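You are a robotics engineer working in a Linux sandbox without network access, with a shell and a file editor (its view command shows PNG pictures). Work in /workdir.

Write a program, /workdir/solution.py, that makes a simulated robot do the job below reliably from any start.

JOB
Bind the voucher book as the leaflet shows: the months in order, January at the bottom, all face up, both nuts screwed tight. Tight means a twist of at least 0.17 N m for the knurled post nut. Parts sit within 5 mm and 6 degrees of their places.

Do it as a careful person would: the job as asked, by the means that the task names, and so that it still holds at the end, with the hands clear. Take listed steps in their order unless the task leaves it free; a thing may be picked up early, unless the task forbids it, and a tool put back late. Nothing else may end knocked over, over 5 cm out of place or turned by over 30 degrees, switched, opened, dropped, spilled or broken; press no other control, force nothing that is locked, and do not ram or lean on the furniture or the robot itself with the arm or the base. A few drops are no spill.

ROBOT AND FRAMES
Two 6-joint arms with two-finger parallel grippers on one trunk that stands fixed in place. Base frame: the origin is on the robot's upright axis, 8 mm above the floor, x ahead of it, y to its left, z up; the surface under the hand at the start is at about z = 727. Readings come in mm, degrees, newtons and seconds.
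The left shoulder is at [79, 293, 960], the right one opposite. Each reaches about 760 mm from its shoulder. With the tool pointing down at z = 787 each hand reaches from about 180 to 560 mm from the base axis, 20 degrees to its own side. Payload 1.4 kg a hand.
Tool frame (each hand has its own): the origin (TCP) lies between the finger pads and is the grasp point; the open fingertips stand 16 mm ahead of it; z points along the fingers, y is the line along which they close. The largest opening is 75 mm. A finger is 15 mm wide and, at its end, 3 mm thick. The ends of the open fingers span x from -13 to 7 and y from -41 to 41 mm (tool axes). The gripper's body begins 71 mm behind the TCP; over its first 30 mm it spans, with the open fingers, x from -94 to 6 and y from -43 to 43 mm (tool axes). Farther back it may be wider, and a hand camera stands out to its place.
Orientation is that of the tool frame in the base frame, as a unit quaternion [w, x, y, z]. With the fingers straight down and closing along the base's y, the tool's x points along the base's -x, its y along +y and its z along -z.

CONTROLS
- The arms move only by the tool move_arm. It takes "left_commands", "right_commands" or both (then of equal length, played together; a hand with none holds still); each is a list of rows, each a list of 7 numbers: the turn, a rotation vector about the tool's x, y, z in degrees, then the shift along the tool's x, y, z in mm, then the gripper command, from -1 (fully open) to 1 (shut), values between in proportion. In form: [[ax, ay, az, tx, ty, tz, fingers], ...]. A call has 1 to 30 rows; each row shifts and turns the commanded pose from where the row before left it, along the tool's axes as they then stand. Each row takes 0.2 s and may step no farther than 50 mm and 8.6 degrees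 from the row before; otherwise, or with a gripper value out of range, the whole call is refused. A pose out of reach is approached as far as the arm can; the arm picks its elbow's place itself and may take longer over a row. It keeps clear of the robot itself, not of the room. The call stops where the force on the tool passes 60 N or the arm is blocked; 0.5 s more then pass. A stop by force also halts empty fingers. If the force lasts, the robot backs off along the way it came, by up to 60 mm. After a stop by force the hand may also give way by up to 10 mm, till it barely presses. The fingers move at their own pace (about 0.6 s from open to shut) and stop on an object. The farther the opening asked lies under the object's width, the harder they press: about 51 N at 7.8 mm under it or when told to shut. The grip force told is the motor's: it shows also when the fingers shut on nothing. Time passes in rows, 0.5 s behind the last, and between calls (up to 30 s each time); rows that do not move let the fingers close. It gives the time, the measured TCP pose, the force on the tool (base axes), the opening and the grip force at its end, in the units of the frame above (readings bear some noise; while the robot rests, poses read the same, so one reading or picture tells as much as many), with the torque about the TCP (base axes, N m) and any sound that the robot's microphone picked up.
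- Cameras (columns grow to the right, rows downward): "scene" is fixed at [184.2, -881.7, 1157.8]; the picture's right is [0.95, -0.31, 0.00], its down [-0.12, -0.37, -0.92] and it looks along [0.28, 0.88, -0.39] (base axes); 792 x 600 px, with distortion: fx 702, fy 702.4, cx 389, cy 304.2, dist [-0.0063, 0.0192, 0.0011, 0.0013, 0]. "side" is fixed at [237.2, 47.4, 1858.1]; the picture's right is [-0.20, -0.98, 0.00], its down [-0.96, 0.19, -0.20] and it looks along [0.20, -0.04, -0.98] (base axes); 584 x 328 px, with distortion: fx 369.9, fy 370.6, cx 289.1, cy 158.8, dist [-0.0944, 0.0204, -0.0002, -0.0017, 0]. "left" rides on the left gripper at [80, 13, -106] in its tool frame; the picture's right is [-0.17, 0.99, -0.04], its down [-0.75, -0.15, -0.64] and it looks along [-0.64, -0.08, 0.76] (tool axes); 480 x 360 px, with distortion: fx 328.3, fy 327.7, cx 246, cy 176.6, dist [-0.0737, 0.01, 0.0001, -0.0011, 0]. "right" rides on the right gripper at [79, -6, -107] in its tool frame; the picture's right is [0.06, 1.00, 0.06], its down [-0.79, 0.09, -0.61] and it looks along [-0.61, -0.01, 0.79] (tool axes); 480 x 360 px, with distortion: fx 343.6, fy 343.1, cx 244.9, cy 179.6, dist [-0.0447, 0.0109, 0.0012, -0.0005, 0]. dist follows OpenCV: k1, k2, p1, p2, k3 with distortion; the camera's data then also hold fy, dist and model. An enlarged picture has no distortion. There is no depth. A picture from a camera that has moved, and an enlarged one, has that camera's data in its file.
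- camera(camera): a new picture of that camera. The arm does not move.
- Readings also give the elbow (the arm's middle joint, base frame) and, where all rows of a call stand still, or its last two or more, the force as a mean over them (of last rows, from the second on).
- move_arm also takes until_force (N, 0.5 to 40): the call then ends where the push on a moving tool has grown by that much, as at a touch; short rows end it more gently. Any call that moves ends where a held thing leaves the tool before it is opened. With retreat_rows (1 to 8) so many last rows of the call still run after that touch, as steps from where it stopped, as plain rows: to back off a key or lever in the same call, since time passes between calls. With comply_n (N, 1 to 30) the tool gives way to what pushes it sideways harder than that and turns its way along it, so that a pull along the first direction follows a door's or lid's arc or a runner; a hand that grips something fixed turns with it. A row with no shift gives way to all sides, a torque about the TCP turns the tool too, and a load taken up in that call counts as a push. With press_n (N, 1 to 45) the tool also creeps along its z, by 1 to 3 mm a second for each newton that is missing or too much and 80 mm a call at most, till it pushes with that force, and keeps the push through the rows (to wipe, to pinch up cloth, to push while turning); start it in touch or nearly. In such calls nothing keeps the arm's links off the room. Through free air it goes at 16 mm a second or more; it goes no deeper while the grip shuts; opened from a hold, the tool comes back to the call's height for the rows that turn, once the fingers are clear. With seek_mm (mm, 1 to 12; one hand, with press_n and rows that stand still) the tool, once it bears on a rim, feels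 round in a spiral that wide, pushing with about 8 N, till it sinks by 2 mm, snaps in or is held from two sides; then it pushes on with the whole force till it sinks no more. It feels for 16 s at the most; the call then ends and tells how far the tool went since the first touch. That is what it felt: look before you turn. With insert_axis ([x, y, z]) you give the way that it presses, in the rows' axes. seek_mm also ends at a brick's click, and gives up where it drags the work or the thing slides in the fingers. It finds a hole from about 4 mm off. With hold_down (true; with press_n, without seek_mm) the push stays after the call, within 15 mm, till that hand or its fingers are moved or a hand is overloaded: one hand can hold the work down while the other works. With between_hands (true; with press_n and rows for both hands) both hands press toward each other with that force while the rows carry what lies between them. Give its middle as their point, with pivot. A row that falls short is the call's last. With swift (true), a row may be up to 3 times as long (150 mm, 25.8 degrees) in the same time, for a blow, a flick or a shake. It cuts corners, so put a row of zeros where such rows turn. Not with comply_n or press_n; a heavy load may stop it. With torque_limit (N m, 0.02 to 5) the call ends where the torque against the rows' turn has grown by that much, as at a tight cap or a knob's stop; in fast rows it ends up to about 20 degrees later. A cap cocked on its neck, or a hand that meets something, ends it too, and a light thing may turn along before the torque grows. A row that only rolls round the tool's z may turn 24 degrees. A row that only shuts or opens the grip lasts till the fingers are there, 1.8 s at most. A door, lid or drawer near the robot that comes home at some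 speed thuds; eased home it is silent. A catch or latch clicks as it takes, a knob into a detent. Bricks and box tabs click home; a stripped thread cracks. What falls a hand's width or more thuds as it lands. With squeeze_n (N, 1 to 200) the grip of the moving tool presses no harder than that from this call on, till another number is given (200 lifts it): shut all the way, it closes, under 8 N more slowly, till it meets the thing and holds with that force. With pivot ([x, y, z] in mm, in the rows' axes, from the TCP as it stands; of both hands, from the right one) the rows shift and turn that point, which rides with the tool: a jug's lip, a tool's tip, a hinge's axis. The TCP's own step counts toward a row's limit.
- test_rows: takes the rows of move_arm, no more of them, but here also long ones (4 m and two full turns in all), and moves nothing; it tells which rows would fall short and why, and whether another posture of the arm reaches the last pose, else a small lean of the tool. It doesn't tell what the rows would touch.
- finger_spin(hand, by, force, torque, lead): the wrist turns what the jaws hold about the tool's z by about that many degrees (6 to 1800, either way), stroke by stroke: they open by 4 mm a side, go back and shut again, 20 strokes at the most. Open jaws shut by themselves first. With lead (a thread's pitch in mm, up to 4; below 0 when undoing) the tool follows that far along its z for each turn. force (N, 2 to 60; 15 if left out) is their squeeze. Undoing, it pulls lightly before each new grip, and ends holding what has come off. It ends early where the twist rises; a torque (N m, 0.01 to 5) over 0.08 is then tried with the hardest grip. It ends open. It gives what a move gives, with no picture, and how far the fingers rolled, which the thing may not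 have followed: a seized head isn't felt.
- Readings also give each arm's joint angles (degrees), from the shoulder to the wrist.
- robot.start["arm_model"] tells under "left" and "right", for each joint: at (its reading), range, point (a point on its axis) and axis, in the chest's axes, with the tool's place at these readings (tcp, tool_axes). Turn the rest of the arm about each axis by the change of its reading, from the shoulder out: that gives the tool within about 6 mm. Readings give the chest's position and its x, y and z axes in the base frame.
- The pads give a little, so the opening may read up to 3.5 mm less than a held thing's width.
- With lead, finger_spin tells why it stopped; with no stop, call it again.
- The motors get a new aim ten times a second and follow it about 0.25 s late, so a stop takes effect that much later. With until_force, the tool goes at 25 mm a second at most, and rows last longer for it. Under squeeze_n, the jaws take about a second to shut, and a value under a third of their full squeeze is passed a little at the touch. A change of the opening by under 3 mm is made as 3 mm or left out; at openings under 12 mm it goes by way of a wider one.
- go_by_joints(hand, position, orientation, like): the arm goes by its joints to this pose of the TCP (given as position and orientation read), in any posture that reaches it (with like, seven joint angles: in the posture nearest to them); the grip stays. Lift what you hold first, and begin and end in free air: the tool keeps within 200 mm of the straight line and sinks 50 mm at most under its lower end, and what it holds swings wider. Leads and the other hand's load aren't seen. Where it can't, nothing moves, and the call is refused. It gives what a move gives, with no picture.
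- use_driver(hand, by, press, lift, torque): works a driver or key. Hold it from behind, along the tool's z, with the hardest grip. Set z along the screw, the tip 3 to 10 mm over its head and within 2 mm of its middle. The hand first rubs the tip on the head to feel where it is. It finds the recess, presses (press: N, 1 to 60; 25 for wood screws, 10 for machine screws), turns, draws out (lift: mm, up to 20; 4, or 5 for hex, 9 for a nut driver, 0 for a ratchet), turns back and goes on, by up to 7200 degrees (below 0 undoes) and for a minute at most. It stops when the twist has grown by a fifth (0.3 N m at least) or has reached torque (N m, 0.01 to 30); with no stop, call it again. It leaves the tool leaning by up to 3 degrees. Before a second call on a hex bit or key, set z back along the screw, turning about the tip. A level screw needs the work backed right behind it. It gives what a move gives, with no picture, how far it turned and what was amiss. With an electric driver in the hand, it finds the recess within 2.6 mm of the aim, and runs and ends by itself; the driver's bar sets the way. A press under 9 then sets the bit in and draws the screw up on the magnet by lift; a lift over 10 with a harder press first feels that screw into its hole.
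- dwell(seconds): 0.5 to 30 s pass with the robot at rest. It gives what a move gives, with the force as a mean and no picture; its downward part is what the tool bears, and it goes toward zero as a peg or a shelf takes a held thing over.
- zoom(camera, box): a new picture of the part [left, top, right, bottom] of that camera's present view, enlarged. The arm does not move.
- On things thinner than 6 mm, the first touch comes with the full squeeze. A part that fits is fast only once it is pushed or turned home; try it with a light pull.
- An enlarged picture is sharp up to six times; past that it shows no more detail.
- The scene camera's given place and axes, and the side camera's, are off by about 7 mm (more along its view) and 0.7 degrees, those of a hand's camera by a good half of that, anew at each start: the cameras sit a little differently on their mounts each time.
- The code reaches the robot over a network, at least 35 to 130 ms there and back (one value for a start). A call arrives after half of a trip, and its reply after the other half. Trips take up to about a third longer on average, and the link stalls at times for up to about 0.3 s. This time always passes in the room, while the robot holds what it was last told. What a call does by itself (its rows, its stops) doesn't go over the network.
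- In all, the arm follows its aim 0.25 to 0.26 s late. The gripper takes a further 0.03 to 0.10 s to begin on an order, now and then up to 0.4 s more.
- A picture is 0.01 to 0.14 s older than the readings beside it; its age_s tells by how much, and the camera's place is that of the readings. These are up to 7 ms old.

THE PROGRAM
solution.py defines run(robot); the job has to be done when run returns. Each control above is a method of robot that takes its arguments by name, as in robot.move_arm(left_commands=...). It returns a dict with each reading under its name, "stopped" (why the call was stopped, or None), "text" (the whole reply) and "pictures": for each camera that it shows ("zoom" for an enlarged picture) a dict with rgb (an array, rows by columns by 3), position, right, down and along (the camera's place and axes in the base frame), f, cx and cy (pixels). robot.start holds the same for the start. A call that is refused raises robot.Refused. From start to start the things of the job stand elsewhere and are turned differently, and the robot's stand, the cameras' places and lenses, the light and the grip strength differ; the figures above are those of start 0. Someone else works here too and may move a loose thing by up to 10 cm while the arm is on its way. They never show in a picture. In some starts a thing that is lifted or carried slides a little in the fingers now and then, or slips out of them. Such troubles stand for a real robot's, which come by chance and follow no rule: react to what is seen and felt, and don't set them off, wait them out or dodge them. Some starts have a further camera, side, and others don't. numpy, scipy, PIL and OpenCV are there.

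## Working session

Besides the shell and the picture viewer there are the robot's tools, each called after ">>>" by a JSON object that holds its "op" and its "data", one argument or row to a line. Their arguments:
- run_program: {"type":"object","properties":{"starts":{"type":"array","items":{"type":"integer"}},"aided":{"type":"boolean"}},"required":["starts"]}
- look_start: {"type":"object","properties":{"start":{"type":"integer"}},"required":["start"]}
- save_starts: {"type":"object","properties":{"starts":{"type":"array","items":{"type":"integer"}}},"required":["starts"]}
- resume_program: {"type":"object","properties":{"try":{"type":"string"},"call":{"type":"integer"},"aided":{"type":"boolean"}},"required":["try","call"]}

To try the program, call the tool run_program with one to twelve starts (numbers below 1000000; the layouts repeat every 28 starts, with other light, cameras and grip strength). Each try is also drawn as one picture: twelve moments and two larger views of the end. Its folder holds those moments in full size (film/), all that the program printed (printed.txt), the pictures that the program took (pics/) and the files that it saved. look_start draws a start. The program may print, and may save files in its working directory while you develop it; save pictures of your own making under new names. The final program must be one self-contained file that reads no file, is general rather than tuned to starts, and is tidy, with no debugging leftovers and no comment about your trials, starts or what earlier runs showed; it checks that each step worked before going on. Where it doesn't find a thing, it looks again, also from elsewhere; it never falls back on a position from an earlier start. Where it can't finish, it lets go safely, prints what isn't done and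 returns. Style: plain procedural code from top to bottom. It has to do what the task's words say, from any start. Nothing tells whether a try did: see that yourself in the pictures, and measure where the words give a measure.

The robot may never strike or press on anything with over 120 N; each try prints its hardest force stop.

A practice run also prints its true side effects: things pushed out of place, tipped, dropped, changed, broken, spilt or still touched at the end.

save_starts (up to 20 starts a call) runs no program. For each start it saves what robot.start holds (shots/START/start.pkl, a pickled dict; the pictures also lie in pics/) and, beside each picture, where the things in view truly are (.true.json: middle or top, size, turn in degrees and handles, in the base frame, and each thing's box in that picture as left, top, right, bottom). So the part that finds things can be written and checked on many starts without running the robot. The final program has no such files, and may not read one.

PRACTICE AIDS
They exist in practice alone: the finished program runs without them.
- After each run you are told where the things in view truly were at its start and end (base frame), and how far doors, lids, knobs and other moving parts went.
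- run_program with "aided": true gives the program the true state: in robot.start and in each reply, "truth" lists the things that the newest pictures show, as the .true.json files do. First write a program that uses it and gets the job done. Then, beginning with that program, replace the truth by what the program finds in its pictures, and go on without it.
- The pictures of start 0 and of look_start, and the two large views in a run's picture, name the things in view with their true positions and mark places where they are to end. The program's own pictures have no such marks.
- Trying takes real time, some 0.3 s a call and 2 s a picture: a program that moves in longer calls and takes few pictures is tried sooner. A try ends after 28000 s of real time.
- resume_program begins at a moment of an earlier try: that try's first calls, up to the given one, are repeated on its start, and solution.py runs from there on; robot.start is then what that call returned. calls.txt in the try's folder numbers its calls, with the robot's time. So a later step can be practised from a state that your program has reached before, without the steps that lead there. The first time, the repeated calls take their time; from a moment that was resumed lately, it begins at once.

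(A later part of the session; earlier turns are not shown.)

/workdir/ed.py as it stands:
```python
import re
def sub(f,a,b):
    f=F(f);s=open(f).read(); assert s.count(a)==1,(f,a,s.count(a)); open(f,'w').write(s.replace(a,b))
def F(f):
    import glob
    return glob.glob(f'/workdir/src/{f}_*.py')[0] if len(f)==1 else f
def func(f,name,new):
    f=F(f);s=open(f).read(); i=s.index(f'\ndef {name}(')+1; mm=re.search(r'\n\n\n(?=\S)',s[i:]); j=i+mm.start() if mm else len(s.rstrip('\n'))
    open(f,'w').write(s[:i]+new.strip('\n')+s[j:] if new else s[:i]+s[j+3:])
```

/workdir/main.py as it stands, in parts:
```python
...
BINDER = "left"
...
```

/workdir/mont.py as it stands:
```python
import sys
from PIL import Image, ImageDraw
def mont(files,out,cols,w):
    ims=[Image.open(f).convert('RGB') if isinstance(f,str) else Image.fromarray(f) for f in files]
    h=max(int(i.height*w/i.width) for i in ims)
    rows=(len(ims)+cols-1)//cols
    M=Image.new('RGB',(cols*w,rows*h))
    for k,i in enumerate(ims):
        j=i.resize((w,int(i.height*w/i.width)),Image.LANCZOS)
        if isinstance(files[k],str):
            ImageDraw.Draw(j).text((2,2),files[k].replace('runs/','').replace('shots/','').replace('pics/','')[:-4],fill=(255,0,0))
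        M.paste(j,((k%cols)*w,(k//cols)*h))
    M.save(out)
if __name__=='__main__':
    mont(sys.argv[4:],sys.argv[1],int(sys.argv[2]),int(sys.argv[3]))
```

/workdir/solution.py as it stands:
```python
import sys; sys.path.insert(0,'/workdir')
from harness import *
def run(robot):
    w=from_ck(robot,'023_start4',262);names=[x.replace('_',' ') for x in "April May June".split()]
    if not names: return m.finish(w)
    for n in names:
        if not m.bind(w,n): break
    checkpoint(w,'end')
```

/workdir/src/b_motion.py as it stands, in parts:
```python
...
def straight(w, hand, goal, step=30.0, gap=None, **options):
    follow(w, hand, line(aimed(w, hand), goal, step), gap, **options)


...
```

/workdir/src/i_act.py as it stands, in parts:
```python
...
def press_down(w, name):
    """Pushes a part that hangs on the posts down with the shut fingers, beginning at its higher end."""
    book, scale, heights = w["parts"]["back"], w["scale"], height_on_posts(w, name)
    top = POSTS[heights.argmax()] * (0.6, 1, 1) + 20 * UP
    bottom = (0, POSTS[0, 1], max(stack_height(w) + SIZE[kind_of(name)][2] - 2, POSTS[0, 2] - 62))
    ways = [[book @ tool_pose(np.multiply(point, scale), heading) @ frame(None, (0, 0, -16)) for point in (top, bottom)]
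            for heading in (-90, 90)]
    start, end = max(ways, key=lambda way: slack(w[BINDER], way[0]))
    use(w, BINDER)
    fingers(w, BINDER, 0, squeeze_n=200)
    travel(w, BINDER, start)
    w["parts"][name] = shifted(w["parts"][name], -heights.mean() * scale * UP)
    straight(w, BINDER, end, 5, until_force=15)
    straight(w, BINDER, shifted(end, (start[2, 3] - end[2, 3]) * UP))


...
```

```bash
cd /workdir && cat src/g_plan.py src/h_look.py; cat R; cat harness.py; cat full_dev.py; cat S L
```

```text
# ---------------------------------------------------------------- planning

def grasp(w, kind, heading, pitch, along=0.0, lean=0.0):
    """The tool's pose on a part, with the fingertips as low as its underside."""
    pose = tool_pose((0, 0, 0), heading, 0, lean) @ frame(rot(y=pitch))
    pinch = apply(pose, (0, 0, 12))
    lowest = apply(pose, [(x, y * SIZE[kind][1], 16) for x in (-4.5, 7) for y in (-0.5, 0.5)])[:, 2].min()
    return shifted(pose, rot(z=heading) @ (along * w["scale"], 0, 0) - (*pinch[:2], lowest + SIZE[kind][2] * w["scale"]))


def binding_grasps(w, kind):
    """The grasps by which a part is put on the posts, with the camera looking down on it."""
    if kind == "nut":
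        return [grasp(w, kind, heading, 0) @ frame(None, (0, 0, -4)) for heading in range(0, 360, 30)]
    return [grasp(w, kind, heading, 25, -10) for heading in ((0, 180) if kind == "bar" else (0,))]


def carrying_grasps(w, kind):
    """The grasps by which a part may be moved on the table, surest first."""
    if kind == "back":
        height = max(85, stack_height(w) + 18) * w["scale"]
        return [tool_pose((x * w["scale"], y * w["scale"], height), heading, pitch)
                for pitch in (-30, -45, -10) for heading in (-100, -80, -125, -55, 90) for x, y, _ in POSTS]
    if kind == "nut":
        return [grasp(w, kind, heading, pitch) for pitch in (0, -20, -40) for heading in range(0, 360, 30)]
    ways = [(0, 0, 0), (15, 0, 0), (-15, 0, 0), (25, 0, 0), (-28, 0, 0), (0, -22, 0), (0, 22, 0), (-28, 15, 0),
            (-41, 15, 0), (-43, 30, 0)]
    if kind == "bar":
        ways += [(pitch, along, side * 10) for pitch, along in ((0, 0), (-28, 0), (-40, 20)) for side in (-1, 1)]
    return [grasp(w, kind, heading, *way) for way in ways for heading in (0, 180)]


def spread(w, kind):
    """How wide the fingers open round a part."""
    return 36 if kind == "back" else round(min(FULL_OPENING, SIZE[kind][1] * w["scale"] + 15))


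def in_reach(arm, tool):
    return min(slack(arm, tool), slack(arm, shifted(tool, LIFT * UP)))


def can_grip(w, hand, name, tool, boxes, margin=0):
    return (in_reach(w[hand], tool) > 3 + margin
            and distances(boxes, tool, hand_balls(spread(w, kind_of(name)))).min() > 1 + 0.7 * margin)


def suits_binding(w, book, margin=0):
    """Whether the binding hand can thread parts and turn nuts on a back at this pose."""
    arm, top, grip = w[BINDER], shifted(book, POSTS[0, 2] * w["scale"] * UP), binding_grasps(w, "bundle")[0]
    tools = [top @ frame(rot(z=turn), step) @ grip for turn, step in ((0, (0, 0, -50)), (0, (0, 0, 30)), (-15, (35, 0, 20)), (0, (0, -55, 20)))]
    tools += [nut_pose(w, tip + height * UP, turn) for tip in apply(book, POSTS * w["scale"])
              for height, turn in ((50, STROKE / 2), (20, 0), (20, -STROKE / 2))]
    return all(slack(arm, tool) > 2 + margin for tool in tools)


def nut_pose(w, position, turn=0.0):
    return tool_pose(position, bearing(w[BINDER]["base"] - position) + turn)


def free_spots(w, name, rating, suits):
    """Poses on the table, lowest rating first, that suit and leave room round the part."""
    boxes, balls, z = room(w, name), part_balls(w, name), resting(w, kind_of(name))
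    spots = [hinge("z", yaw, (x, y, z)) for y in range(-360, 390, 30) for x in range(280 + abs(y) // 5, 600, 25)
             for yaw in range(-180, 180, 15)]
    for spot in sorted(spots, key=rating):
        if suits(spot) and distances(boxes, spot, balls).min() > 14:
            yield spot


def plan_carry(w, hand, name, rating, suits):
    """A grasp and a free spot for moving a part with this hand, or None."""
    pose, boxes = w["parts"][name], room(w, name)
    grips = [grip for grip in carrying_grasps(w, kind_of(name)) if can_grip(w, hand, name, pose @ grip, boxes)]
    for grip in grips[:6]:
        for spot in free_spots(w, name, rating, lambda spot: can_grip(w, hand, name, spot @ grip, boxes, 5) and suits(spot)):
            return grip, spot
    return None


def plan_handover(w, hand, name, grips):
    """A move after which the binding hand can take the part by one of these grasps."""
    pose, boxes = w["parts"][name], room(w, name)

    def effort(spot):
        from_book = norm(spot[:3, 3] - w["parts"]["back"][:3, 3])
        return norm(spot[:3, 3] - pose[:3, 3]) + abs(rotvec(inv(pose) @ spot)[2]) - min(from_book, 180)

    return plan_carry(w, hand, name, effort,
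                      lambda spot: any(can_grip(w, BINDER, name, spot @ grip, boxes, 10) for grip in grips))


def plan_book(w, hand):
    """A move that brings the back well within the binding hand's reach and away from the other parts."""
    boxes, balls = room(w, "back"), part_balls(w, "back")

    def hindrance(spot):
        if not -135 < bearing(spot[:3, 0]) < -45 or spot[1, 3] < 0:
            return 1000
        return spot[0, 3] + 0.9 * abs(spot[1, 3] - 240) - 2 * min(40, distances(boxes, spot, balls).min())

    return plan_carry(w, hand, "back", hindrance, lambda spot: suits_binding(w, spot, 8))


def plan_aside(w, hand, name, other):
    """A move that takes a part out of the way of another one."""
    pose, keep_off = w["parts"][name], np.array([w["parts"][other][:2, 3], w["parts"]["back"][:2, 3], (430, -40)])

    def effort(spot):
        crowding = np.maximum(0, 220 - norm(keep_off - spot[:2, 3])).sum()
        return norm(spot[:3, 3] - pose[:3, 3]) + abs(rotvec(inv(pose) @ spot)[2]) + 3 * crowding

    return plan_carry(w, hand, name, effort, lambda spot: norm(spot[:3, 3] - pose[:3, 3]) > 50)


def blade(w, hand, point, normal, depth, lean, roll):
    """The pose at which the shut fingers, leaning outward, touch an upright face at a point of its foot.

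    With a roll, it is their front corner that reaches the point.
    """
    side = 1 if lean > 0 else -1
    pose = tool_pose(point, bearing(point - w[hand]["base"]) - 90 * side, 0, lean)
    if roll:
        return pose @ hinge("z", side * roll) @ frame(None, (-6.5, -2.5 * side, -15.5))
    pose, balls = pose @ frame(None, (0, -3 * side, -16)), hand_balls(0)
    centres = apply(pose, balls[:, :3]) - point
    low = centres[:, 2] - balls[:, 3] < depth
    return shifted(pose, -normal * (centres[low] @ normal - balls[low, 3]).min())


def on_rack(w, name):
    pose, rack = w["parts"][name], w["parts"].get("rack")
    return (rack is not None and name in ("cover", "bar") and pose[2, 3] > resting(w, name) + 4 - tilt(pose)
            and abs(apply(inv(rack), pose[:3, 3])[1]) < 60 * w["scale"] and norm(pose[:3, 3] - rack[:3, 3]) < 100)


def pushes(w, hand, name):
    """Ways to push a part: the touch's point and normal in its frame, the fingers' roll, and the poses that it runs through."""
    kind, scale = kind_of(name), w["scale"]
    a, b, height = np.array(SIZE[kind]) * scale / (2, 2, 1)
    pose = levelled(w["parts"][name], w["parts"][name][2, 3])
    if on_rack(w, name):
        rack = w["parts"]["rack"]
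        far = np.sign(pose[:3, 1] @ rack[:3, 1])
        x = np.clip(apply(inv(pose), rack[:3, 3])[0], -8, 8)
        yield (np.array([x, far * b, 1 - 0.9 * height]), np.array([0, far, 0]), 0,
               [shifted(pose, -rack[:3, 1] * step) for step in range(0, 150, 10)])
        return

    def slide(point, force):
        spin = np.cross(point, force)[2] / (0.55 * math.hypot(a, b)) ** 2
        share = 10 / norm(force + np.cross(spin * UP, point))
        return hinge("z", math.degrees(spin * share), force * share)

    touches = [((x * a, side * b), (0, side)) for side in (-1, 1) for x in (0, -0.2, 0.2, -0.45, 0.45, -0.75, 0.75)]
    touches += [((side * a, y * b), (side, 0)) for side in (-1, 1) for y in ((0,) if b < 20 else (-0.6, 0, 0.6))
                if side < 0 or name not in MONTHS or abs(y * b / 18 - (MONTHS.index(name) % 3 - 1)) > 0.5]
    for (point, normal), slant in itertools.product(touches, (0, -28, 28)):
        point, normal = np.r_[point, -height], np.r_[normal, 0]
        step = slide(point, rot(z=slant) @ -normal)
        yield point, normal, 0, list(itertools.accumulate([pose] + [step] * (6 if normal[0] else 11), np.matmul))
    for (x, y), slant in itertools.product(HOLES[kind] if kind != "nut" else [], (0, -20, 20)):
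        point, poses = np.array([x * scale, y * scale, -4]), [pose]
        inward = rot(z=bearing(w[hand]["base"] - apply(pose, point)) + slant)[:, 0]
        for _ in range(11):
            poses.append(poses[-1] @ slide(point, inward @ poses[-1][:3, :3]))
        yield point, -inward @ pose[:3, :3], 33, poses


def plan_push(w, hand, name, bold):
    """The tool's way for a push that brings a part nearer or frees it, and where that leaves it; or None.

    A bold push may nudge other parts.
    """
    kind, boxes, balls, arm = kind_of(name), room(w, name), part_balls(w, name), w[hand]
    grips, racked = carrying_grasps(w, kind), on_rack(w, name)
    others = room(w, name, "rack") if racked else boxes
    far_grips = [grasp(w, kind, heading, *way) for heading in (0, 180) for way in ((0, 0), (-41, 15))]

    def settled(pose):
        rests = racked and apply(inv(w["parts"]["rack"]), pose[:3, 3])[1] > -43 * w["scale"]
        return levelled(pose, resting(w, kind) + rests * SIZE["rack"][2] * w["scale"])

    def trouble(pose):
        beyond = 18 - max(slack(w[h], shifted(pose @ grip, LIFT * UP)) for h in HANDS for grip in far_grips)
        remote = min(norm(pose[:2, 3] - w[h]["base"][:2]) for h in HANDS) - 660
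        return max(0, beyond) + 4 * max(0, remote) + max(0, 14 - distances(others, pose, balls).min())

    start = settled(w["parts"][name])
    tightest, now, options = min(3, distances(others, start, balls).min() - 0.5), trouble(start), []
    for point, normal, roll, poses in pushes(w, hand, name):
        touches = 0
        for count, pose in enumerate(map(settled, poses[1:]), 2):
            touches += distances(others, pose, balls).min() < tightest
            if touches > 3 * bold or pose[0, 3] < 280:
                break
            fallen = pose[2, 3] < start[2, 3] - 1
            if count > 2 and not (fallen and distances(boxes, pose, balls).min() < 0):
                cost = trouble(pose) + count / 2 + 3 * touches + 50 * (fallen and kind == "bar") + roll / 3
                options.append((cost, point, normal, roll, poses[:count], pose))
    plans = []
    for cost, point, normal, roll, poses, end in sorted(options, key=lambda option: option[0]):
        if len(plans) >= 12 or cost > now + 40:
            break
        path = [(apply(pose, point), pose[:3, :3] @ normal) for pose in [poses[0] @ frame(None, (3 if roll else 7) * normal)] + poses]
        for lean in (side * lean for lean in (15, 25, 35, 42, 48, 52, 55) for side in (1, -1)):
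            if in_reach(arm, blade(w, hand, *path[0], -point[2], lean, roll)) < 0:
                continue
            way = [blade(w, hand, *touch, -point[2], lean, roll) for touch in path]
            if (all(slack(arm, tool) > 0 for tool in way)
                    and all(distances(others, tool, hand_balls(0)).min() > 1 for tool in way[:2 if bold else None])):
                grippable = any(can_grip(w, h, name, end @ grip, boxes, 6) for h in HANDS for grip in grips)
                plans.append((cost - 45 * grippable, way, end))
                break
    best = min(plans, key=lambda plan: plan[0], default=None)
    return best[1:] if best and best[0] < now else None


def steps(w, name, hands):
    """What could be done next toward binding a part, best first: the deed, the hand, the part and the plan, or None."""
    kind, pose, boxes = kind_of(name), w["parts"][name], room(w, name)
    hands = sorted(hands, key=lambda hand: norm(pose[:3, 3] - w[hand]["base"]))
    if name == "back":
        yield from (("carry", hand, name, plan_book(w, hand)) for hand in sorted(hands, key=lambda hand: hand != BINDER))
    else:
        grips = [grip for grip in binding_grasps(w, kind) if can_grip(w, BINDER, name, pose @ grip, boxes)]
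        if grips and BINDER in hands:
            yield "bind", BINDER, name, [min(grips, key=lambda grip: abs(joints(w[BINDER], pose @ grip)[0][5]))]
        for grips in (binding_grasps(w, kind), [grasp(w, kind, 0, pitch) for pitch in (0, -28)]):
            yield from (("carry", hand, name, plan_handover(w, hand, name, grips)) for hand in hands)
        yield from (("push", hand, name, plan_push(w, hand, name, False)) for hand in hands)
    neighbours = boxes[2][distances(boxes, pose, part_balls(w, name)).argsort()]
    neighbours = [other for other in dict.fromkeys(neighbours.tolist()) if other in ORDER and other not in w["bound"]][:3]
    if name != "back":
        yield from (("push", hand, name, plan_push(w, hand, name, True)) for hand in hands)
    yield from (("carry", hand, other, plan_aside(w, hand, other, name)) for other in neighbours for hand in hands)
    yield from (("push", hand, other, plan_push(w, hand, other, False)) for other in neighbours for hand in hands)


def next_step(w, name, hands=HANDS):
    for step in steps(w, name, hands):
        if step[-1]:
            return step
    raise RuntimeError(f"there is no way to get at {name}")


# ---------------------------------------------------------------- looking

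def survey(w, nudge=0.0):
    """Pictures of the whole table from both hands."""
    pictures = []
    for hand in HANDS:
        use(w, hand)
        travel(w, hand, park_pose(w, hand), FULL_OPENING)
        for pose in survey_poses(w, hand, nudge):
            follow(w, hand, swing(w[hand], aimed(w, hand), pose) + [pose])
            pictures.append(snap(w, hand))
    return pictures


def view_pose(w, hand, pose, distance):
    """A pose from which the hand's camera looks at a part as steeply and freely as it can."""
    arm, boxes, mount = w[hand], room(w), w[hand]["mount"]
    focus = apply(mount, np.array([0, -0.17, 1]) * distance)
    free = free_view(arm["lens"], mount, FULL_OPENING)
    ring = apply(pose, [(x, y, 0) for x in (-62, -30, 0, 30, 72) for y in (-28, 0, 28)])
    inward, options = bearing(arm["base"] - pose[:3, 3]), []
    for turn, pitch, lean in itertools.product(range(-120, 121, 20), (30, 15, 0, -15), range(0, 51, 10)):
        tool = tool_pose(pose[:3, 3], inward + turn, 0, math.copysign(lean, turn)) @ frame(rot(y=pitch)) @ frame(None, -focus)
        camera = tool @ mount
        slant = math.degrees(math.acos((camera[2, 3] - pose[2, 3]) / norm(camera[:3, 3] - pose[:3, 3])))
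        hidden = 1 - sample(free, pixels(arm["lens"], apply(inv(camera), ring))).mean()
        options.append((max(slant, 12) + 60 * hidden + 0.06 * norm(rotvec(inv(tool) @ aimed(w, hand))), tool))
    for _, tool in sorted(options, key=lambda option: option[0]):
        if slack(arm, tool) > 4 and clearance(w, hand, boxes, tool, FULL_OPENING) > 18:
            return tool
    return park_pose(w, hand) if distance > 400 else view_pose(w, hand, pose, distance + 50)


def by_the_posts(w, pose, reach=90):
    return norm(pose[:2, 3] - w["parts"]["back"][:2, 3]) < reach


def recognise(w, pictures, name, reach, turn=None):
    """Looks for a part in the pictures, round its last place, and notes its pose if it is there."""
    kind, last = kind_of(name), w["parts"][name]
    yaws = None if turn is None or kind == "nut" else bearing(last[:3, 0]) + np.arange(-turn, turn + 1, 3)
    lifts = [-3, 10]
    if by_the_posts(w, last):
        lifts += range(round((POSTS[0, 2] + 7) * w["scale"]), stack_height(w), -14)
    heights = [last[2, 3]] + [resting(w, kind) + lift for lift in lifts if abs(resting(w, kind) + lift - last[2, 3]) > 5]
    others = [(kind_of(other), pose) for other, pose in w["parts"].items() if other != name] + [topmost(w)]
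    for z in heights:
        for found in candidates(w, pictures, kind, (*last[:2, 3], z), reach, 5, yaws):
            pose = found["pose"]
            on_book = by_the_posts(w, pose) and pose[2, 3] > topmost(w)[1][2, 3] + 3
            apart = [np.abs(pose - at)[:3, 3] / (18, 18, 4 if on_book else 12) for other, at in others if other == kind]
            if found["score"] < 0.7 - 0.1 * on_book or any(shares.max() < 1 for shares in apart):
                continue
            if kind == "bundle" and not on_book:
                costs = month_costs(found["pictures"], pose, w["scale"])
                unmoved = norm(pose[:2, 3] - last[:2, 3]) < 25
                if costs[MONTHS.index(name)] > min(costs.min(), 2.5) + unmoved:
                    continue
            log("SEEN", name, round(found["score"], 2), difference(last, pose))
            w["parts"][name] = pose
            return True
    return False


def wide_views(w, hand, pose):
    """Pictures of the surroundings of a pose, one after the other."""
    for step in ((0, 0, 0), (-50, 80, 0), (50, 80, 0), (50, -80, 0), (-50, -80, 0)):
        travel(w, hand, view_pose(w, hand, shifted(pose, step), 300), FULL_OPENING)
        yield snap(w, hand)


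def look(w, hand, name, tool=None):
    """Finds a loose part from close by; if it has gone, searches round its place and then the whole table."""
    use(w, hand)
    for _ in range(3):
        last = w["parts"][name]
        travel(w, hand, view_pose(w, hand, last, 195) if tool is None else tool, FULL_OPENING)
        close, tool = [snap(w, hand)], None
        if recognise(w, close, name, 40, 24) or recognise(w, close, name, 130):
            if norm(w["parts"][name][:3, 3] - last[:3, 3]) < 35:
                return
        elif not any(recognise(w, [picture], name, 190) for picture in wide_views(w, hand, last)):
            w["surveys"] += 1
            if w["surveys"] <= MOST_SURVEYS:
                w["parts"].update(find_parts(w, survey(w), [part for part in ORDER if part not in w["bound"]]))
            break
    raise RuntimeError(f"{name} wasn't where it had been")


def topmost(w):
    """The kind of the part on top of the book, and its pose."""
    layers = ["back"] + [name for name in w["bound"] if name not in NUTS]
    return kind_of(layers[-1]), shifted(w["parts"]["back"], stack_height(w) * w["scale"] * UP)


def look_at_book(w):
    """Finds the book by the part on top of it."""
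    use(w, BINDER)
    for _ in range(3):
        kind, top = topmost(w)
        travel(w, BINDER, view_pose(w, BINDER, top, 300 - stack_height(w)), FULL_OPENING)
        for picture in itertools.chain([snap(w, BINDER)], wide_views(w, BINDER, top)):
            found = [result["pose"] for result in candidates(w, [picture], kind, top[:3, 3], 130, 5)
                     if result["score"] > 0.7 and post_contrast([picture], levelled(result["pose"], resting(w, "back")), w["scale"]) > 0.03]
            if found:
                pose = min(found, key=lambda pose: norm(pose[:3, 3] - top[:3, 3]))
                log("BOOK", difference(top, pose))
                w["parts"]["back"] = levelled(pose, pose[2, 3] - stack_height(w) * w["scale"])
                if norm(pose[:3, 3] - top[:3, 3]) < 30:
                    return
                break
    raise RuntimeError("the book isn't to be seen")

#!/bin/bash
# ./R run call [parts...]: driver that resumes from a checkpoint
run=$1; n=$2; shift; shift
cat > /workdir/solution.py <<F
import sys; sys.path.insert(0,'/workdir')
from harness import *
def run(robot):
    w=from_ck(robot,'$run',$n);names=[x.replace('_',' ') for x in "$*".split()]
    if not names: return m.finish(w)
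    for n in names:
        if not m.bind(w,n): break
    checkpoint(w,'end')
F
"""Development wrapper: logs every call, keeps truth, writes checkpoints."""
from dev import *
import traceback
LOG=[None]
def log(*a):
    if LOG[0] is None: LOG[0]=open('log.txt','w')
    print(*a,file=LOG[0],flush=True)
class Logged:
    def __init__(s,robot,n=0):
        LOG[0]=None
        s.r=robot; s.start=robot.start; s.Refused=robot.Refused; s.n=n; s.T={}; s.raw={}; s.note(robot.start)
    def note(s,rep):
        if rep.get('truth'):
            s.last=rep['truth']
            s.T.update(things(rep['truth']))
            s.raw.update({(t['name'].split()[0].capitalize() if 'bundle' in t['name'] else t['name'].split()[-1]):dict(t,n=s.n) for t in rep['truth']})
    def __getattr__(s,name):
        def call(**k):
            rep=getattr(s.r,name)(**k); s.n+=1; s.note(rep)
            if name in('camera','zoom'): log(f'  #{s.n} {name} {k}'); return rep
            hs=[h for h in m.HANDS if h+'_commands' in k or k.get('hand')==h] or m.HANDS
            o={a:b for a,b in k.items() if 'commands' not in a}
            for h in hs:
                if h+'_position' in rep:
                    log(f"  #{s.n} t={rep['clock']:.1f} {name} {h[0]} n={len(k.get(h+'_commands',[]))} {o or ''} p={rep[h+'_position']} F={rep.get(h+'_mean force',rep[h+'_wrist_force'])} M={rep[h+'_moment']} gap={rep[h+'_opening']} grip={rep[h+'_finger_force']} {rep['stopped'] or ''}",{a:b for a,b in rep.items() if not a.startswith(('left_','right_','chest','left joints','right joints','stopped')) and a not in('stopped','text','clock','pictures','truth')} or '')
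            if name!='move_arm': log('     ',[l for l in rep['text'].split('\n') if not l.startswith(('left_','right_','chest','clock'))])
            return rep
        return call
def save(x,name): pickle.dump(x,open(name,'wb'))
def tr(robot,n):
    t=robot.raw.get(n); return None if t is None else (n,t['n'],t['centre'],t['yaw'],t['tilt'],t['foot_top_z'])
m.log=log
def after_survey(robot,s):
    import t10
    w,pics,T=None,None,None
    st,pics,T=pickle.load(open(f'/workdir/runs/007_start{s}/survey.pkl','rb'))
    w=pickle.load(open(f'/workdir/runs/007_start{s}/w.pkl','rb')); w0=m.begin(Fake(st))
    for h in m.HANDS: w[h]['aim']=m.to_read(w0[h],m.park_pose(w0,h))
    w['robot']=Logged(robot,72); w['reply']=robot.start
    return w,[fat(p,w) for p in pics],T
def checkpoint(w,name):
    R=w['robot'];log('CK',R.n,name,round(time.time()-T0));save({k:v for k,v in w.items() if k not in('robot','reply')},f'ck{R.n}.pkl')
T0=time.time()
m.checkpoint=checkpoint
if not hasattr(m,'snap0'):
    m.snap0=m.snap
    def snap(w,hand,box=None):
        p=m.snap0(w,hand,box);os.makedirs('p',exist_ok=True);q=slim(p);q['n']=w['robot'].n;save(q,f"p/{q['n']}.pkl");return p
    m.snap=snap
def from_ck(robot,run,n):
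    w=pickle.load(open(glob.glob(f'/workdir/runs/{run}*/ck{n}.pkl')[0],'rb'));w['robot']=Logged(robot,n);w['reply']=robot.start;w.setdefault('surveys',0);return w
def surveyed(robot,s):
    w,pics,T=after_survey(robot,s);st=pickle.load(open(f'/workdir/runs/007_start{s}/survey.pkl','rb'))[0];w0=m.begin(Fake(st))
    for h in m.HANDS: w[h]={**w0[h],**w[h]}
    w['bound']=[];w['parts']['rack']=m.rack_under(w,w['parts']);return w
import sys; sys.path.insert(0,'/workdir')
from harness import *
def run(robot):
    m.run(Logged(robot))
#!/bin/bash
d=$(ls -d /workdir/runs/* | tail -1); [ -n "$1" ] && d=$(ls -d /workdir/runs/$1 | tail -1)
sed 's/  */ /g; s/\[ /[/g' $d/log.txt | grep -E "^[A-Z]|stopped|out of reach|sound|heard" | cut -c1-${W:-170}
#!/bin/bash
d=$(ls -d /workdir/runs/* | tail -1); [ -n "$1" ] && d=$(ls -d /workdir/runs/$1 | tail -1)
sed 's/  */ /g; s/move_arm //; s/M=\[[^]]*\]//' $d/log.txt | grep -v -E "camera|zoom" | cut -c1-${W:-220}
```

```bash
cd /workdir && python - <<'E'
from ed import *
sub('i','straight(w, BINDER, end, 5, until_force=15)','straight(w, BINDER, end, 5, until_force=35)')
E
python dev.py; ./R 023_start7 839; cat solution.py; ./S 030_start16 | head -70
```

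```text
import sys; sys.path.insert(0,'/workdir')
from harness import *
def run(robot):
    w=from_ck(robot,'023_start7',839);names=[x.replace('_',' ') for x in "".split()]
    if not names: return m.finish(w)
    for n in names:
        if not m.bind(w,n): break
    checkpoint(w,'end')
CK 128 February 136
SEEN February 0.94 [-0.92 -0.21 -0.16 -0.42 3.85 0.34]
STEP February push left
CK 138 February 155
SEEN February 0.79 [1.15 0.95 -16.29 -1.74 4.21 0.81]
STEP February push left
CK 148 February 169
SEEN February 0.71 [1.69 1.66 -31.78 -7.84 14.34 -1.49]
STEP February push left
CK 158 February 189
SEEN February 0.95 [0.19 0.9 -8.91 3.38 1.78 -2.29]
STEP February push left
CK 168 February 207
SEEN February 0.96 [0.13 0.95 -29.28 0.57 6.99 -2.73]
STEP February push left
CK 178 February 222
SEEN February 0.93 [-0.09 1.01 0. 8.56 -12.52 -2.67]
STEP February push left
CK 188 February 241
SEEN February 0.96 [-0.11 0.96 -6.74 -1.58 3.46 -2.74]
STEP February push left
CK 198 February 258
SEEN February 0.95 [-0.01 0.99 -5.21 -2.9 3.05 -2.75]
STEP February push left
CK 208 February 273
SEEN February 0.84 [0.38 -0.1 -7.03 -0.27 -1.22 -3.97]
STEP February push left
CK 218 February 288
SEEN February 0.99 [0.3 0.33 2.64 3.89 2.63 -3.83]
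STEP February push left
CK 228 February 303
SEEN February 0.98 [0.29 0.39 5.59 3.03 -9.92 -3.9 ]
STEP February push left
CK 237 February 322
SEEN February 0.99 [0.09 0.92 0.53 23.82 -6.27 -2.97]
STEP February push left
CK 245 February 334
SEEN February 0.86 [0.04 0.45 -5.69 -1.04 -18.72 0.29]
SEEN February 0.94 [-0.02 0.43 0.11 0.14 -1.77 -3.5 ]
STEP February push left
CK 258 February 356
SEEN February 0.82 [0.08 0.47 -7.8 53.21 -22.02 0.47]
SEEN February 0.93 [0.11 0.32 -0.1 -1.19 -2.03 -4.17]
STEP February push left
CK 271 end 379
```

>>> {"op": "resume_program", "data": {
  "try": "023_start7",
  "call": 839
}}

```text
start 7: the program ran to its end; ended at 2038 s after 248 calls; force stops 0; side effects: none; picture: runs/032_start7/film.png
truly, at the start (base frame, mm): voucher book back middle [535.0, 57.0, 791.0], turned -82.0 degrees; january receipt bundle middle [569.0, -100.0, 734.0], turned -85.0 degrees; february receipt bundle middle [709.0, 413.0, 734.0], turned -69.0 degrees; march receipt bundle middle [420.0, -309.0, 734.0], turned -111.0 degrees; april receipt bundle middle [536.0, 267.0, 734.0], turned -83.0 degrees; may receipt bundle middle [682.0, -269.0, 734.0], turned -57.0 degrees; june receipt bundle middle [379.0, 456.0, 734.0], turned -62.0 degrees; july receipt bundle middle [427.0, -116.0, 734.0], turned -73.0 degrees; august receipt bundle middle [623.0, 295.0, 734.0], turned -83.0 degrees; september receipt bundle middle [399.0, 272.0, 734.0], turned -93.0 degrees; october receipt bundle middle [577.0, -302.0, 734.0], turned -81.0 degrees; november receipt bundle middle [536.0, 465.0, 734.0], turned -91.0 degrees; december receipt bundle middle [681.0, -89.0, 734.0], turned -84.0 degrees; voucher book cover middle [632.0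, 103.0, 744.0], turned 90.0 degrees; clamp bar middle [710.0, 83.0, 740.0], turned 100.0 degrees; knurled post nut middle [397.0, 13.0, 737.0], turned -75.0 degrees
truly, at the end (base frame, mm): voucher book back middle [293.0, 118.0, 791.0], turned -126.0 degrees; january receipt bundle middle [294.0, 119.0, 741.0], turned -126.0 degrees; february receipt bundle middle [296.0, 119.0, 749.0], turned -126.0 degrees; march receipt bundle middle [294.0, 116.0, 757.0], turned -125.0 degrees; april receipt bundle middle [292.0, 119.0, 765.0], turned -125.0 degrees; may receipt bundle middle [295.0, 120.0, 772.0], turned -125.0 degrees; june receipt bundle middle [295.0, 118.0, 780.0], turned -125.0 degrees; july receipt bundle middle [293.0, 120.0, 788.0], turned -125.0 degrees; august receipt bundle middle [295.0, 120.0, 796.0], turned -125.0 degrees; september receipt bundle middle [295.0, 117.0, 804.0], turned -125.0 degrees; october receipt bundle middle [293.0, 120.0, 812.0], turned -125.0 degrees; november receipt bundle middle [295.0, 120.0, 819.0], turned -125.0 degrees; december receipt bundle middle [295.0, 118.0, 827.0], turned -125.0 degrees; voucher book cover middle [295.0, 120.0, 833.0], turned -125.0 degrees; clamp bar middle [309.0, 108.0, 839.0], turned 54.0 degrees; knurled post nut middle [331.0, 141.0, 850.0], turned 11.0 degrees
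Not bound: second nut
```

```bash
cd /workdir && ./S 032_start7 | head -150
```

```text
CK 839 first nut 0
SEEN first nut 0.89 [0. 0. 0. -0.67 2.11 0.19]
STEP first nut bind left
GRIP first nut left 24.0 10.0 [0.14 -0.7 -0.59] 0.0
MISHAP first nut slipped
CK 849 first nut 10
SEEN first nut 0.9 [-0. 0. -0.12 -1.76 1.32 1.94]
STEP first nut bind left
GRIP first nut left 23.7 13.9 [1.12 -0.41 -0.03] 0.0
 #857 t=1500.3 move_arm l n=26 p=[391.0, 24.8, 875.3] F=[1.5, -1.6, -1.2] M=[-0.03, -0.04, 0.0] gap=15.5 grip=0.0 stopped in row 6 (left hand): the held thing left the to
MISHAP stopped in row 6 (left hand): the held thing left the tool; the commanded pose is now the measured one
CK 860 first nut 18
SEEN first nut 0.76 [0. -0. 0.14 -21.95 -2.97 10.13]
SEEN first nut 0.75 [0. 0. -0. -0.32 -0.2 -0.31]
SEEN first nut 0.71 [0. 0. 0. 0.34 0.36 -0.52]
MISHAP first nut wasn't where it had been
CK 874 first nut 33
SEEN first nut 0.79 [0. 0. 0. 0.5 -1.92 -13.15]
SEEN first nut 0.83 [0. 0. 0. 0.6 1.22 12.39]
STEP first nut bind left
GRIP first nut left 15.5 0.8 [0.1 -1.48 -0.53] 0.0
MISHAP the fingers missed first nut
CK 886 first nut 45
SEEN first nut 0.82 [0. 0. 0. -1.62 0.97 0.16]
SEEN first nut 0.77 [0. 0. 0. 1.77 -0.7 -0.23]
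STEP first nut bind left
GRIP first nut left 15.3 0.1 [-0.57 -0.04 -0.79] 0.0
MISHAP the fingers missed first nut
CK 898 first nut 57
SEEN first nut 0.71 [0. 0. 0. -1.26 -0.02 -11.73]
SEEN first nut 0.83 [0. 0. 0. 1.23 0.43 11.59]
STEP first nut bind left
GRIP first nut left 16.9 0.1 [-1.45 0.77 -0.82] 0.0
MISHAP the fingers missed first nut
CK 910 first nut 68
SEEN first nut 0.81 [0. 0. 0. -1.31 -0.33 -11.52]
SEEN first nut 0.8 [0. 0. 0. 0.72 0.31 10.85]
STEP first nut bind left
GRIP first nut left 16.9 0.1 [0.45 -0.9 -0.2 ] 0.0
MISHAP the fingers missed first nut
CK 922 first nut 80
SEEN first nut 0.82 [0. 0. 0. -0.91 0.14 0.14]
SEEN first nut 0.89 [0. 0. 0. 0.93 -0.15 -0.08]
STEP first nut bind left
GRIP first nut left 17.0 0.0 [-0.58 0.06 1.3 ] 0.0
MISHAP the fingers missed first nut
CK 934 first nut 91
SEEN first nut 0.79 [0. 0. 0. -0.47 -0.32 0. ]
SEEN first nut 0.8 [0. 0. 0. -0.88 -0.41 -11.26]
SEEN first nut 0.73 [-0. -0. 0. 1.69 -0.12 3.41]
STEP first nut bind left
GRIP first nut left 24.3 11.4 [-0.68 -0.22 -1.33] 0.0
NUT 0.78 [-0.17 -0.08 -2.01] [0.15 0.12 8.31]
TIP [-0.32 -0.64 0. ] 0.45
OVER [0.18 -0.34 4.66]
DOWN [-0.01 0. -7.75] 6.2
PULL 1.4 -5.5 [-2.67 -1.14 0.23]
NUT 0.75 [0.22 2.22 0.44] [-2.78 1.21 4.09]
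GAP -0.2
NUT 0.74 [1.37 1.18 0.15] [-2.08 -1.77 3.44]
GAP -0.6
NUT 0.74 [0.54 0.99 -0.06] [-0.81 -0.93 4.12]
GAP -1.1
NUT 0.74 [0.48 0.2 0.06] [-0.22 -1.33 3.4 ]
GAP -1.6
NUT 0.72 [-0.03 0.09 0.21] [0.06 -0.18 3.71]
GAP -2.0
NUT 0.74 [-0.08 -0.06 -0.17] [0.52 -0.42 4.95]
GAP -2.5
NUT 0.77 [0.34 0.17 -0. ] [-0.07 -1.77 4.21]
GAP -3.0
NUT 0.74 [-0.15 -0.28 -0.07] [0.18 -0.66 4.13]
GAP -3.6
NUT 0.75 [0.03 0.24 -0.07] [0.14 -1.56 3.74]
GAP -4.1
NUT 0.73 [-0.23 0.02 -0. ] [0.23 -0.81 4.01]
GAP -4.6
NUT 0.77 [0.1 0.16 0.19] [-0.65 -1.72 5.45]
GAP -5.0
NUT 0.8 [0.2 0.02 0.17] [0.2 -2.24 4.2 ]
GAP -5.4
NUT 0.75 [-0.08 -0.1 0. ] [-0.02 -2.3 4.73]
GAP -5.9
NUT 0.77 [-0.25 0.03 -0.15] [-0.27 -2.39 4.48]
GAP -6.4
 #1022 t=1735.1 move_arm l n=10 {'swift': True, 'squeeze_n': 15, 'torque_limit': 0.12} p=[332.4, 142.8, 859.0] F=[1.5, 0.1, 0.3] M=[-0.1, -0.12, -0.07] gap=23.8 grip=13.8
NUT 0.76 [-0.55 0.06 0.22] [0.69 0.34 4.71]
TWIST 0.58 21
CK 1034 second nut 1053
SEEN second nut 0.88 [0. 0. 0. -0. 1.93 0.85]
STEP second nut bind left
GRIP second nut left 24.1 12.9 [1.02 0.45 -1.46] 0.0
 #1042 t=1756.9 move_arm l n=29 p=[405.9, 80.5, 860.0] F=[0.6, -0.6, -1.8] M=[0.02, -0.02, 0.01] gap=15.4 grip=0.0 stopped in row 6 (left hand): the held thing left the t
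MISHAP stopped in row 6 (left hand): the held thing left the tool; the commanded pose is now the measured one
CK 1045 second nut 1063
SEEN second nut 0.81 [0. -0. 0.08 -26.39 -7.04 0.07]
SEEN second nut 0.8 [0. 0. 0. -0.37 -1.69 3.4 ]
STEP second nut bind left
GRIP second nut left 23.7 13.3 [0.46 0.01 0.47] 0.0
 #1057 t=1778.0 move_arm l n=29 p=[314.6, 84.2, 910.1] F=[0.4, -0.2, 0.4] M=[-0.03, 0.01, -0.01] gap=14.9 grip=0.0 stopped in row 18 (left hand): the held thing left the 
MISHAP stopped in row 18 (left hand): the held thing left the tool; the commanded pose is now the measured one
CK 1060 second nut 1081
MISHAP there is no way to get at second nut
CK 1062 second nut 1110
MISHAP there is no way to get at second nut
CK 1064 second nut 1138
MISHAP there is no way to get at second nut
CK 1066 second nut 1167
MISHAP there is no way to get at second nut
CK 1068 second nut 1197
MISHAP there is no way to get at second nut
CK 1070 second nut 1227
MISHAP there is no way to get at second nut
CK 1072 second nut 1257
MISHAP there is no way to get at second nut
CK 1074 second nut 1286
MISHAP there is no way to get at second nut
CK 1076 second nut 1314
MISHAP there is no way to get at second nut
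CK 1078 second nut 1343
MISHAP there is no way to get at second nut
CK 1080 second nut 1374
MISHAP there is no way to get at second nut
CK 1082 second nut 1402
MISHAP there is no way to get at second nut
```

View /workdir/runs/032_start7/film.png

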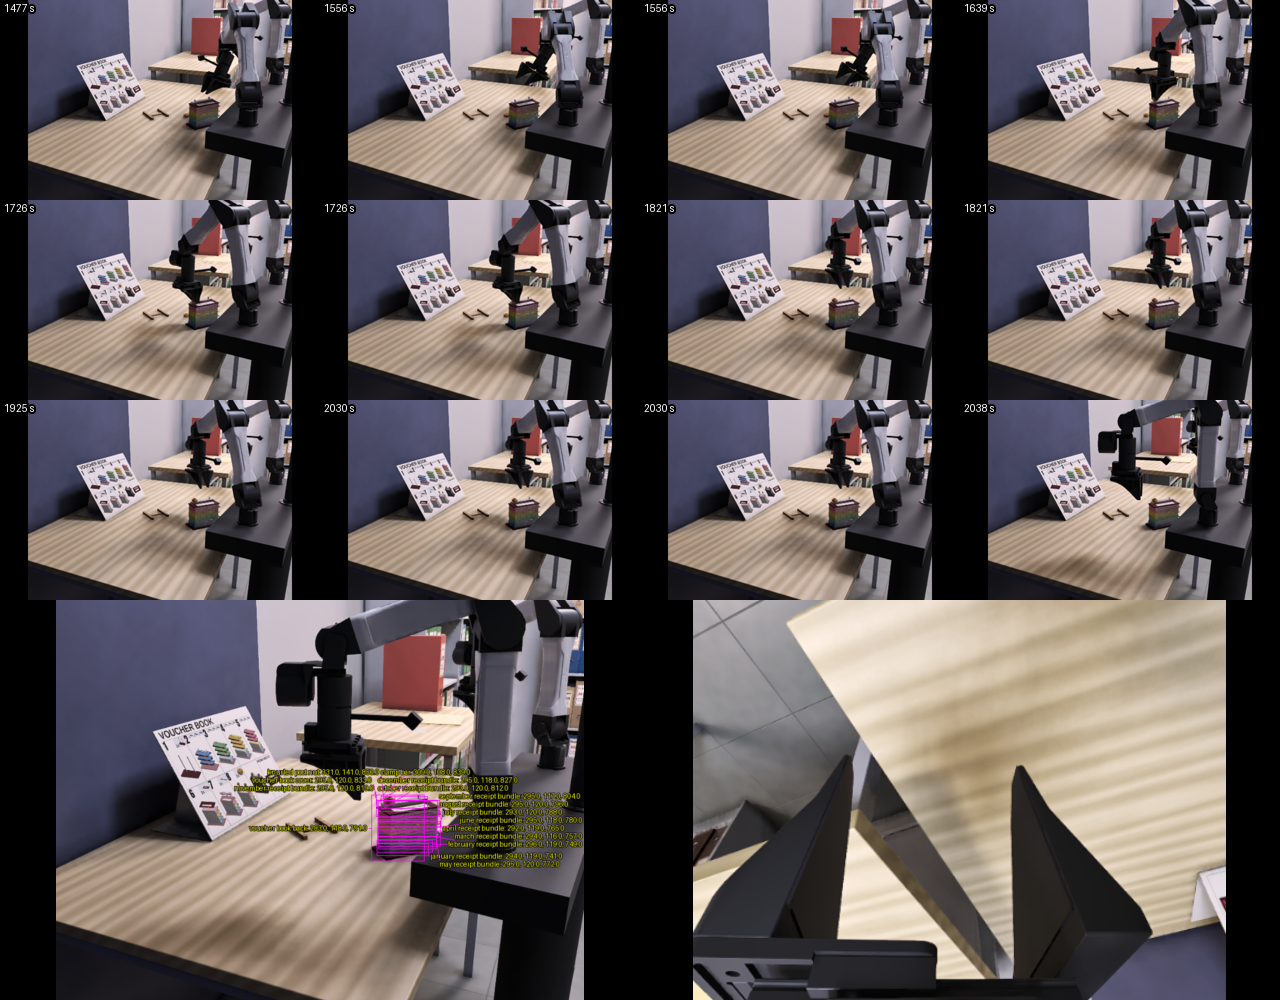

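```bash
cd /workdir && W=200 ./L 032_start7 | sed -n 1,32p; for d in runs/02[0-3]_start* runs/031*; do echo $d $(grep -c "^GRIP [A-Za-z]* \(left\|right\)" $d/log.txt) $(grep -E "^MISHAP" $d/log.txt | grep -c -E "slipped|left the tool"); done
```

```text
CK 839 first nut 0
 #840 t=1481.5 l n=17 p=[396.5, 20.0, 811.7] F=[-1.1, 0.7, 1.1]  gap=74.7 grip=0.1 
SEEN first nut 0.89 [ 0. 0. 0. -0.67 2.11 0.19]
STEP first nut bind left
 #842 t=1482.9 l n=2 p=[394.8, 21.7, 785.8] F=[1.1, -1.2, 0.5]  gap=44.8 grip=0.0 
 #843 t=1483.6 l n=1 p=[395.5, 21.4, 769.7] F=[-3.6, 2.8, 0.2]  gap=39.8 grip=0.1 
 #844 t=1484.8 l n=3 p=[396.6, 18.7, 754.3] F=[1.7, -1.2, 0.8]  gap=39.8 grip=0.1 
 #845 t=1487.1 l n=3 {'squeeze_n': 15} p=[396.6, 19.9, 753.9] F=[-0.48, 0.24, 0.53]  gap=23.5 grip=10.0 
GRIP first nut left 24.0 10.0 [ 0.14 -0.7 -0.59] 0.0
 #846 t=1488.3 l n=3 p=[396.8, 19.9, 782.3] F=[1.3, -0.4, -1.1]  gap=21.9 grip=0.0 
MISHAP first nut slipped
 #847 t=1489.6 l n=3 p=[397.1, 19.5, 783.8] F=[-0.29, 0.4, -0.83]  gap=38.8 grip=0.1 
 #848 t=1490.4 l n=1 p=[396.8, 19.8, 798.1] F=[0.0, 0.2, -1.5]  gap=38.8 grip=0.1 
 #849 t=1491.1 r n=1 p=[262.8, -407.5, 963.7] F=[0.15, 0.29, 0.02]  gap=69.9 grip=0.0 
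CK 849 first nut 10
 #850 t=1491.9 l n=1 p=[397.4, 19.0, 803.1] F=[2.3, -2.0, -1.1]  gap=74.8 grip=0.1 
SEEN first nut 0.9 [-0. 0. -0.12 -1.76 1.32 1.94]
STEP first nut bind left
 #852 t=1493.3 l n=1 p=[395.1, 20.9, 788.5] F=[-3.9, 3.5, 0.7]  gap=56.9 grip=0.1 
 #853 t=1494.1 l n=1 p=[395.5, 21.4, 770.3] F=[-2.9, 3.3, 1.5]  gap=44.9 grip=0.0 
 #854 t=1495.3 l n=3 p=[396.0, 20.7, 755.3] F=[-1.0, 1.8, 1.0]  gap=38.9 grip=0.0 
 #855 t=1497.6 l n=3 {'squeeze_n': 15} p=[396.4, 20.6, 754.9] F=[-0.73, 0.48, 1.28]  gap=23.2 grip=13.9 
GRIP first nut left 23.7 13.9 [ 1.12 -0.41 -0.03] 0.0
 #856 t=1498.8 l n=3 p=[394.8, 21.1, 783.6] F=[0.0, -0.7, -2.3]  gap=23.2 grip=13.7 
 #857 t=1500.3 l n=26 p=[391.0, 24.8, 875.3] F=[1.5, -1.6, -1.2]  gap=15.5 grip=0.0 stopped in row 6 (left hand): the held thing left the tool; the commanded pose is now the measured one 
MISHAP stopped in row 6 (left hand): the held thing left the tool; the commanded pose is now the measured one
 #858 t=1501.7 l n=3 p=[391.2, 25.1, 874.2] F=[-0.56, 0.65, -0.62]  gap=38.5 grip=0.1 
 #859 t=1502.5 l n=1 p=[391.2, 25.1, 874.2] F=[-0.92, 0.67, -0.95]  gap=38.5 grip=0.1 
 #860 t=1503.2 r n=1 p=[262.8, -407.5, 963.7] F=[0.32, 0.0, -0.14]  gap=69.9 grip=0.1 
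CK 860 first nut 18
 #861 t=1504.6 l n=4 p=[392.2, 24.4, 811.0] F=[-1.0, 0.6, 1.2]  gap=74.5 grip=0.0 
 #863 t=1507.7 l n=10 p=[373.8, 18.6, 907.1] F=[2.3, -3.1, 0.0]  gap=74.5 grip=0.1 
runs/020_start0 0 0
runs/021_start0 0 0
runs/022_start0 0 1
runs/023_start16 3 0
runs/023_start3 14 0
runs/023_start4 9 2
runs/023_start7 32 5
runs/031_start4 5 2
```

```bash
cd /workdir && ls runs/032_start7/p | sort -n | tr '\n' ' '; cat P; ./P 032_start7 860-945 5 380
```

```text
841.pkl 851.pkl 862.pkl 864.pkl 866.pkl 868.pkl 870.pkl 872.pkl 876.pkl 878.pkl 880.pkl 888.pkl 890.pkl 892.pkl 900.pkl 902.pkl 904.pkl 912.pkl 914.pkl 916.pkl 924.pkl 926.pkl 928.pkl 936.pkl 938.pkl 940.pkl 942.pkl 944.pkl 952.pkl 953.pkl 954.pkl 968.pkl 969.pkl 972.pkl 973.pkl 976.pkl 977.pkl 980.pkl 981.pkl 984.pkl 985.pkl 988.pkl 989.pkl 992.pkl 993.pkl 996.pkl 997.pkl 1000.pkl 1001.pkl 1004.pkl 1005.pkl 1008.pkl 1009.pkl 1012.pkl 1013.pkl 1016.pkl 1017.pkl 1020.pkl 1021.pkl 1024.pkl 1025.pkl 1036.pkl 1047.pkl 1049.pkl 1051.pkl #!/usr/bin/env python
import sys; sys.path.insert(0,'/workdir')
import glob,pickle,cv2,os
from mont import mont
d=sorted(glob.glob('/workdir/runs/'+sys.argv[1]))[-1];ns=[]
for a in sys.argv[2].split(','):
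    a=a.split('-');ns+=range(int(a[0]),int(a[-1])+1)
ims=[]
for n in ns:
    if os.path.exists(f'{d}/p/{n}.pkl'):
        im=pickle.load(open(f'{d}/p/{n}.pkl','rb'))['rgb'].copy();cv2.putText(im,str(n),(5,25),0,.9,(255,0,0),2);ims.append(im)
mont(ims,'/workdir/v/a.jpg',int(sys.argv[3]) if len(sys.argv)>3 else 5,int(sys.argv[4]) if len(sys.argv)>4 else 300)
```

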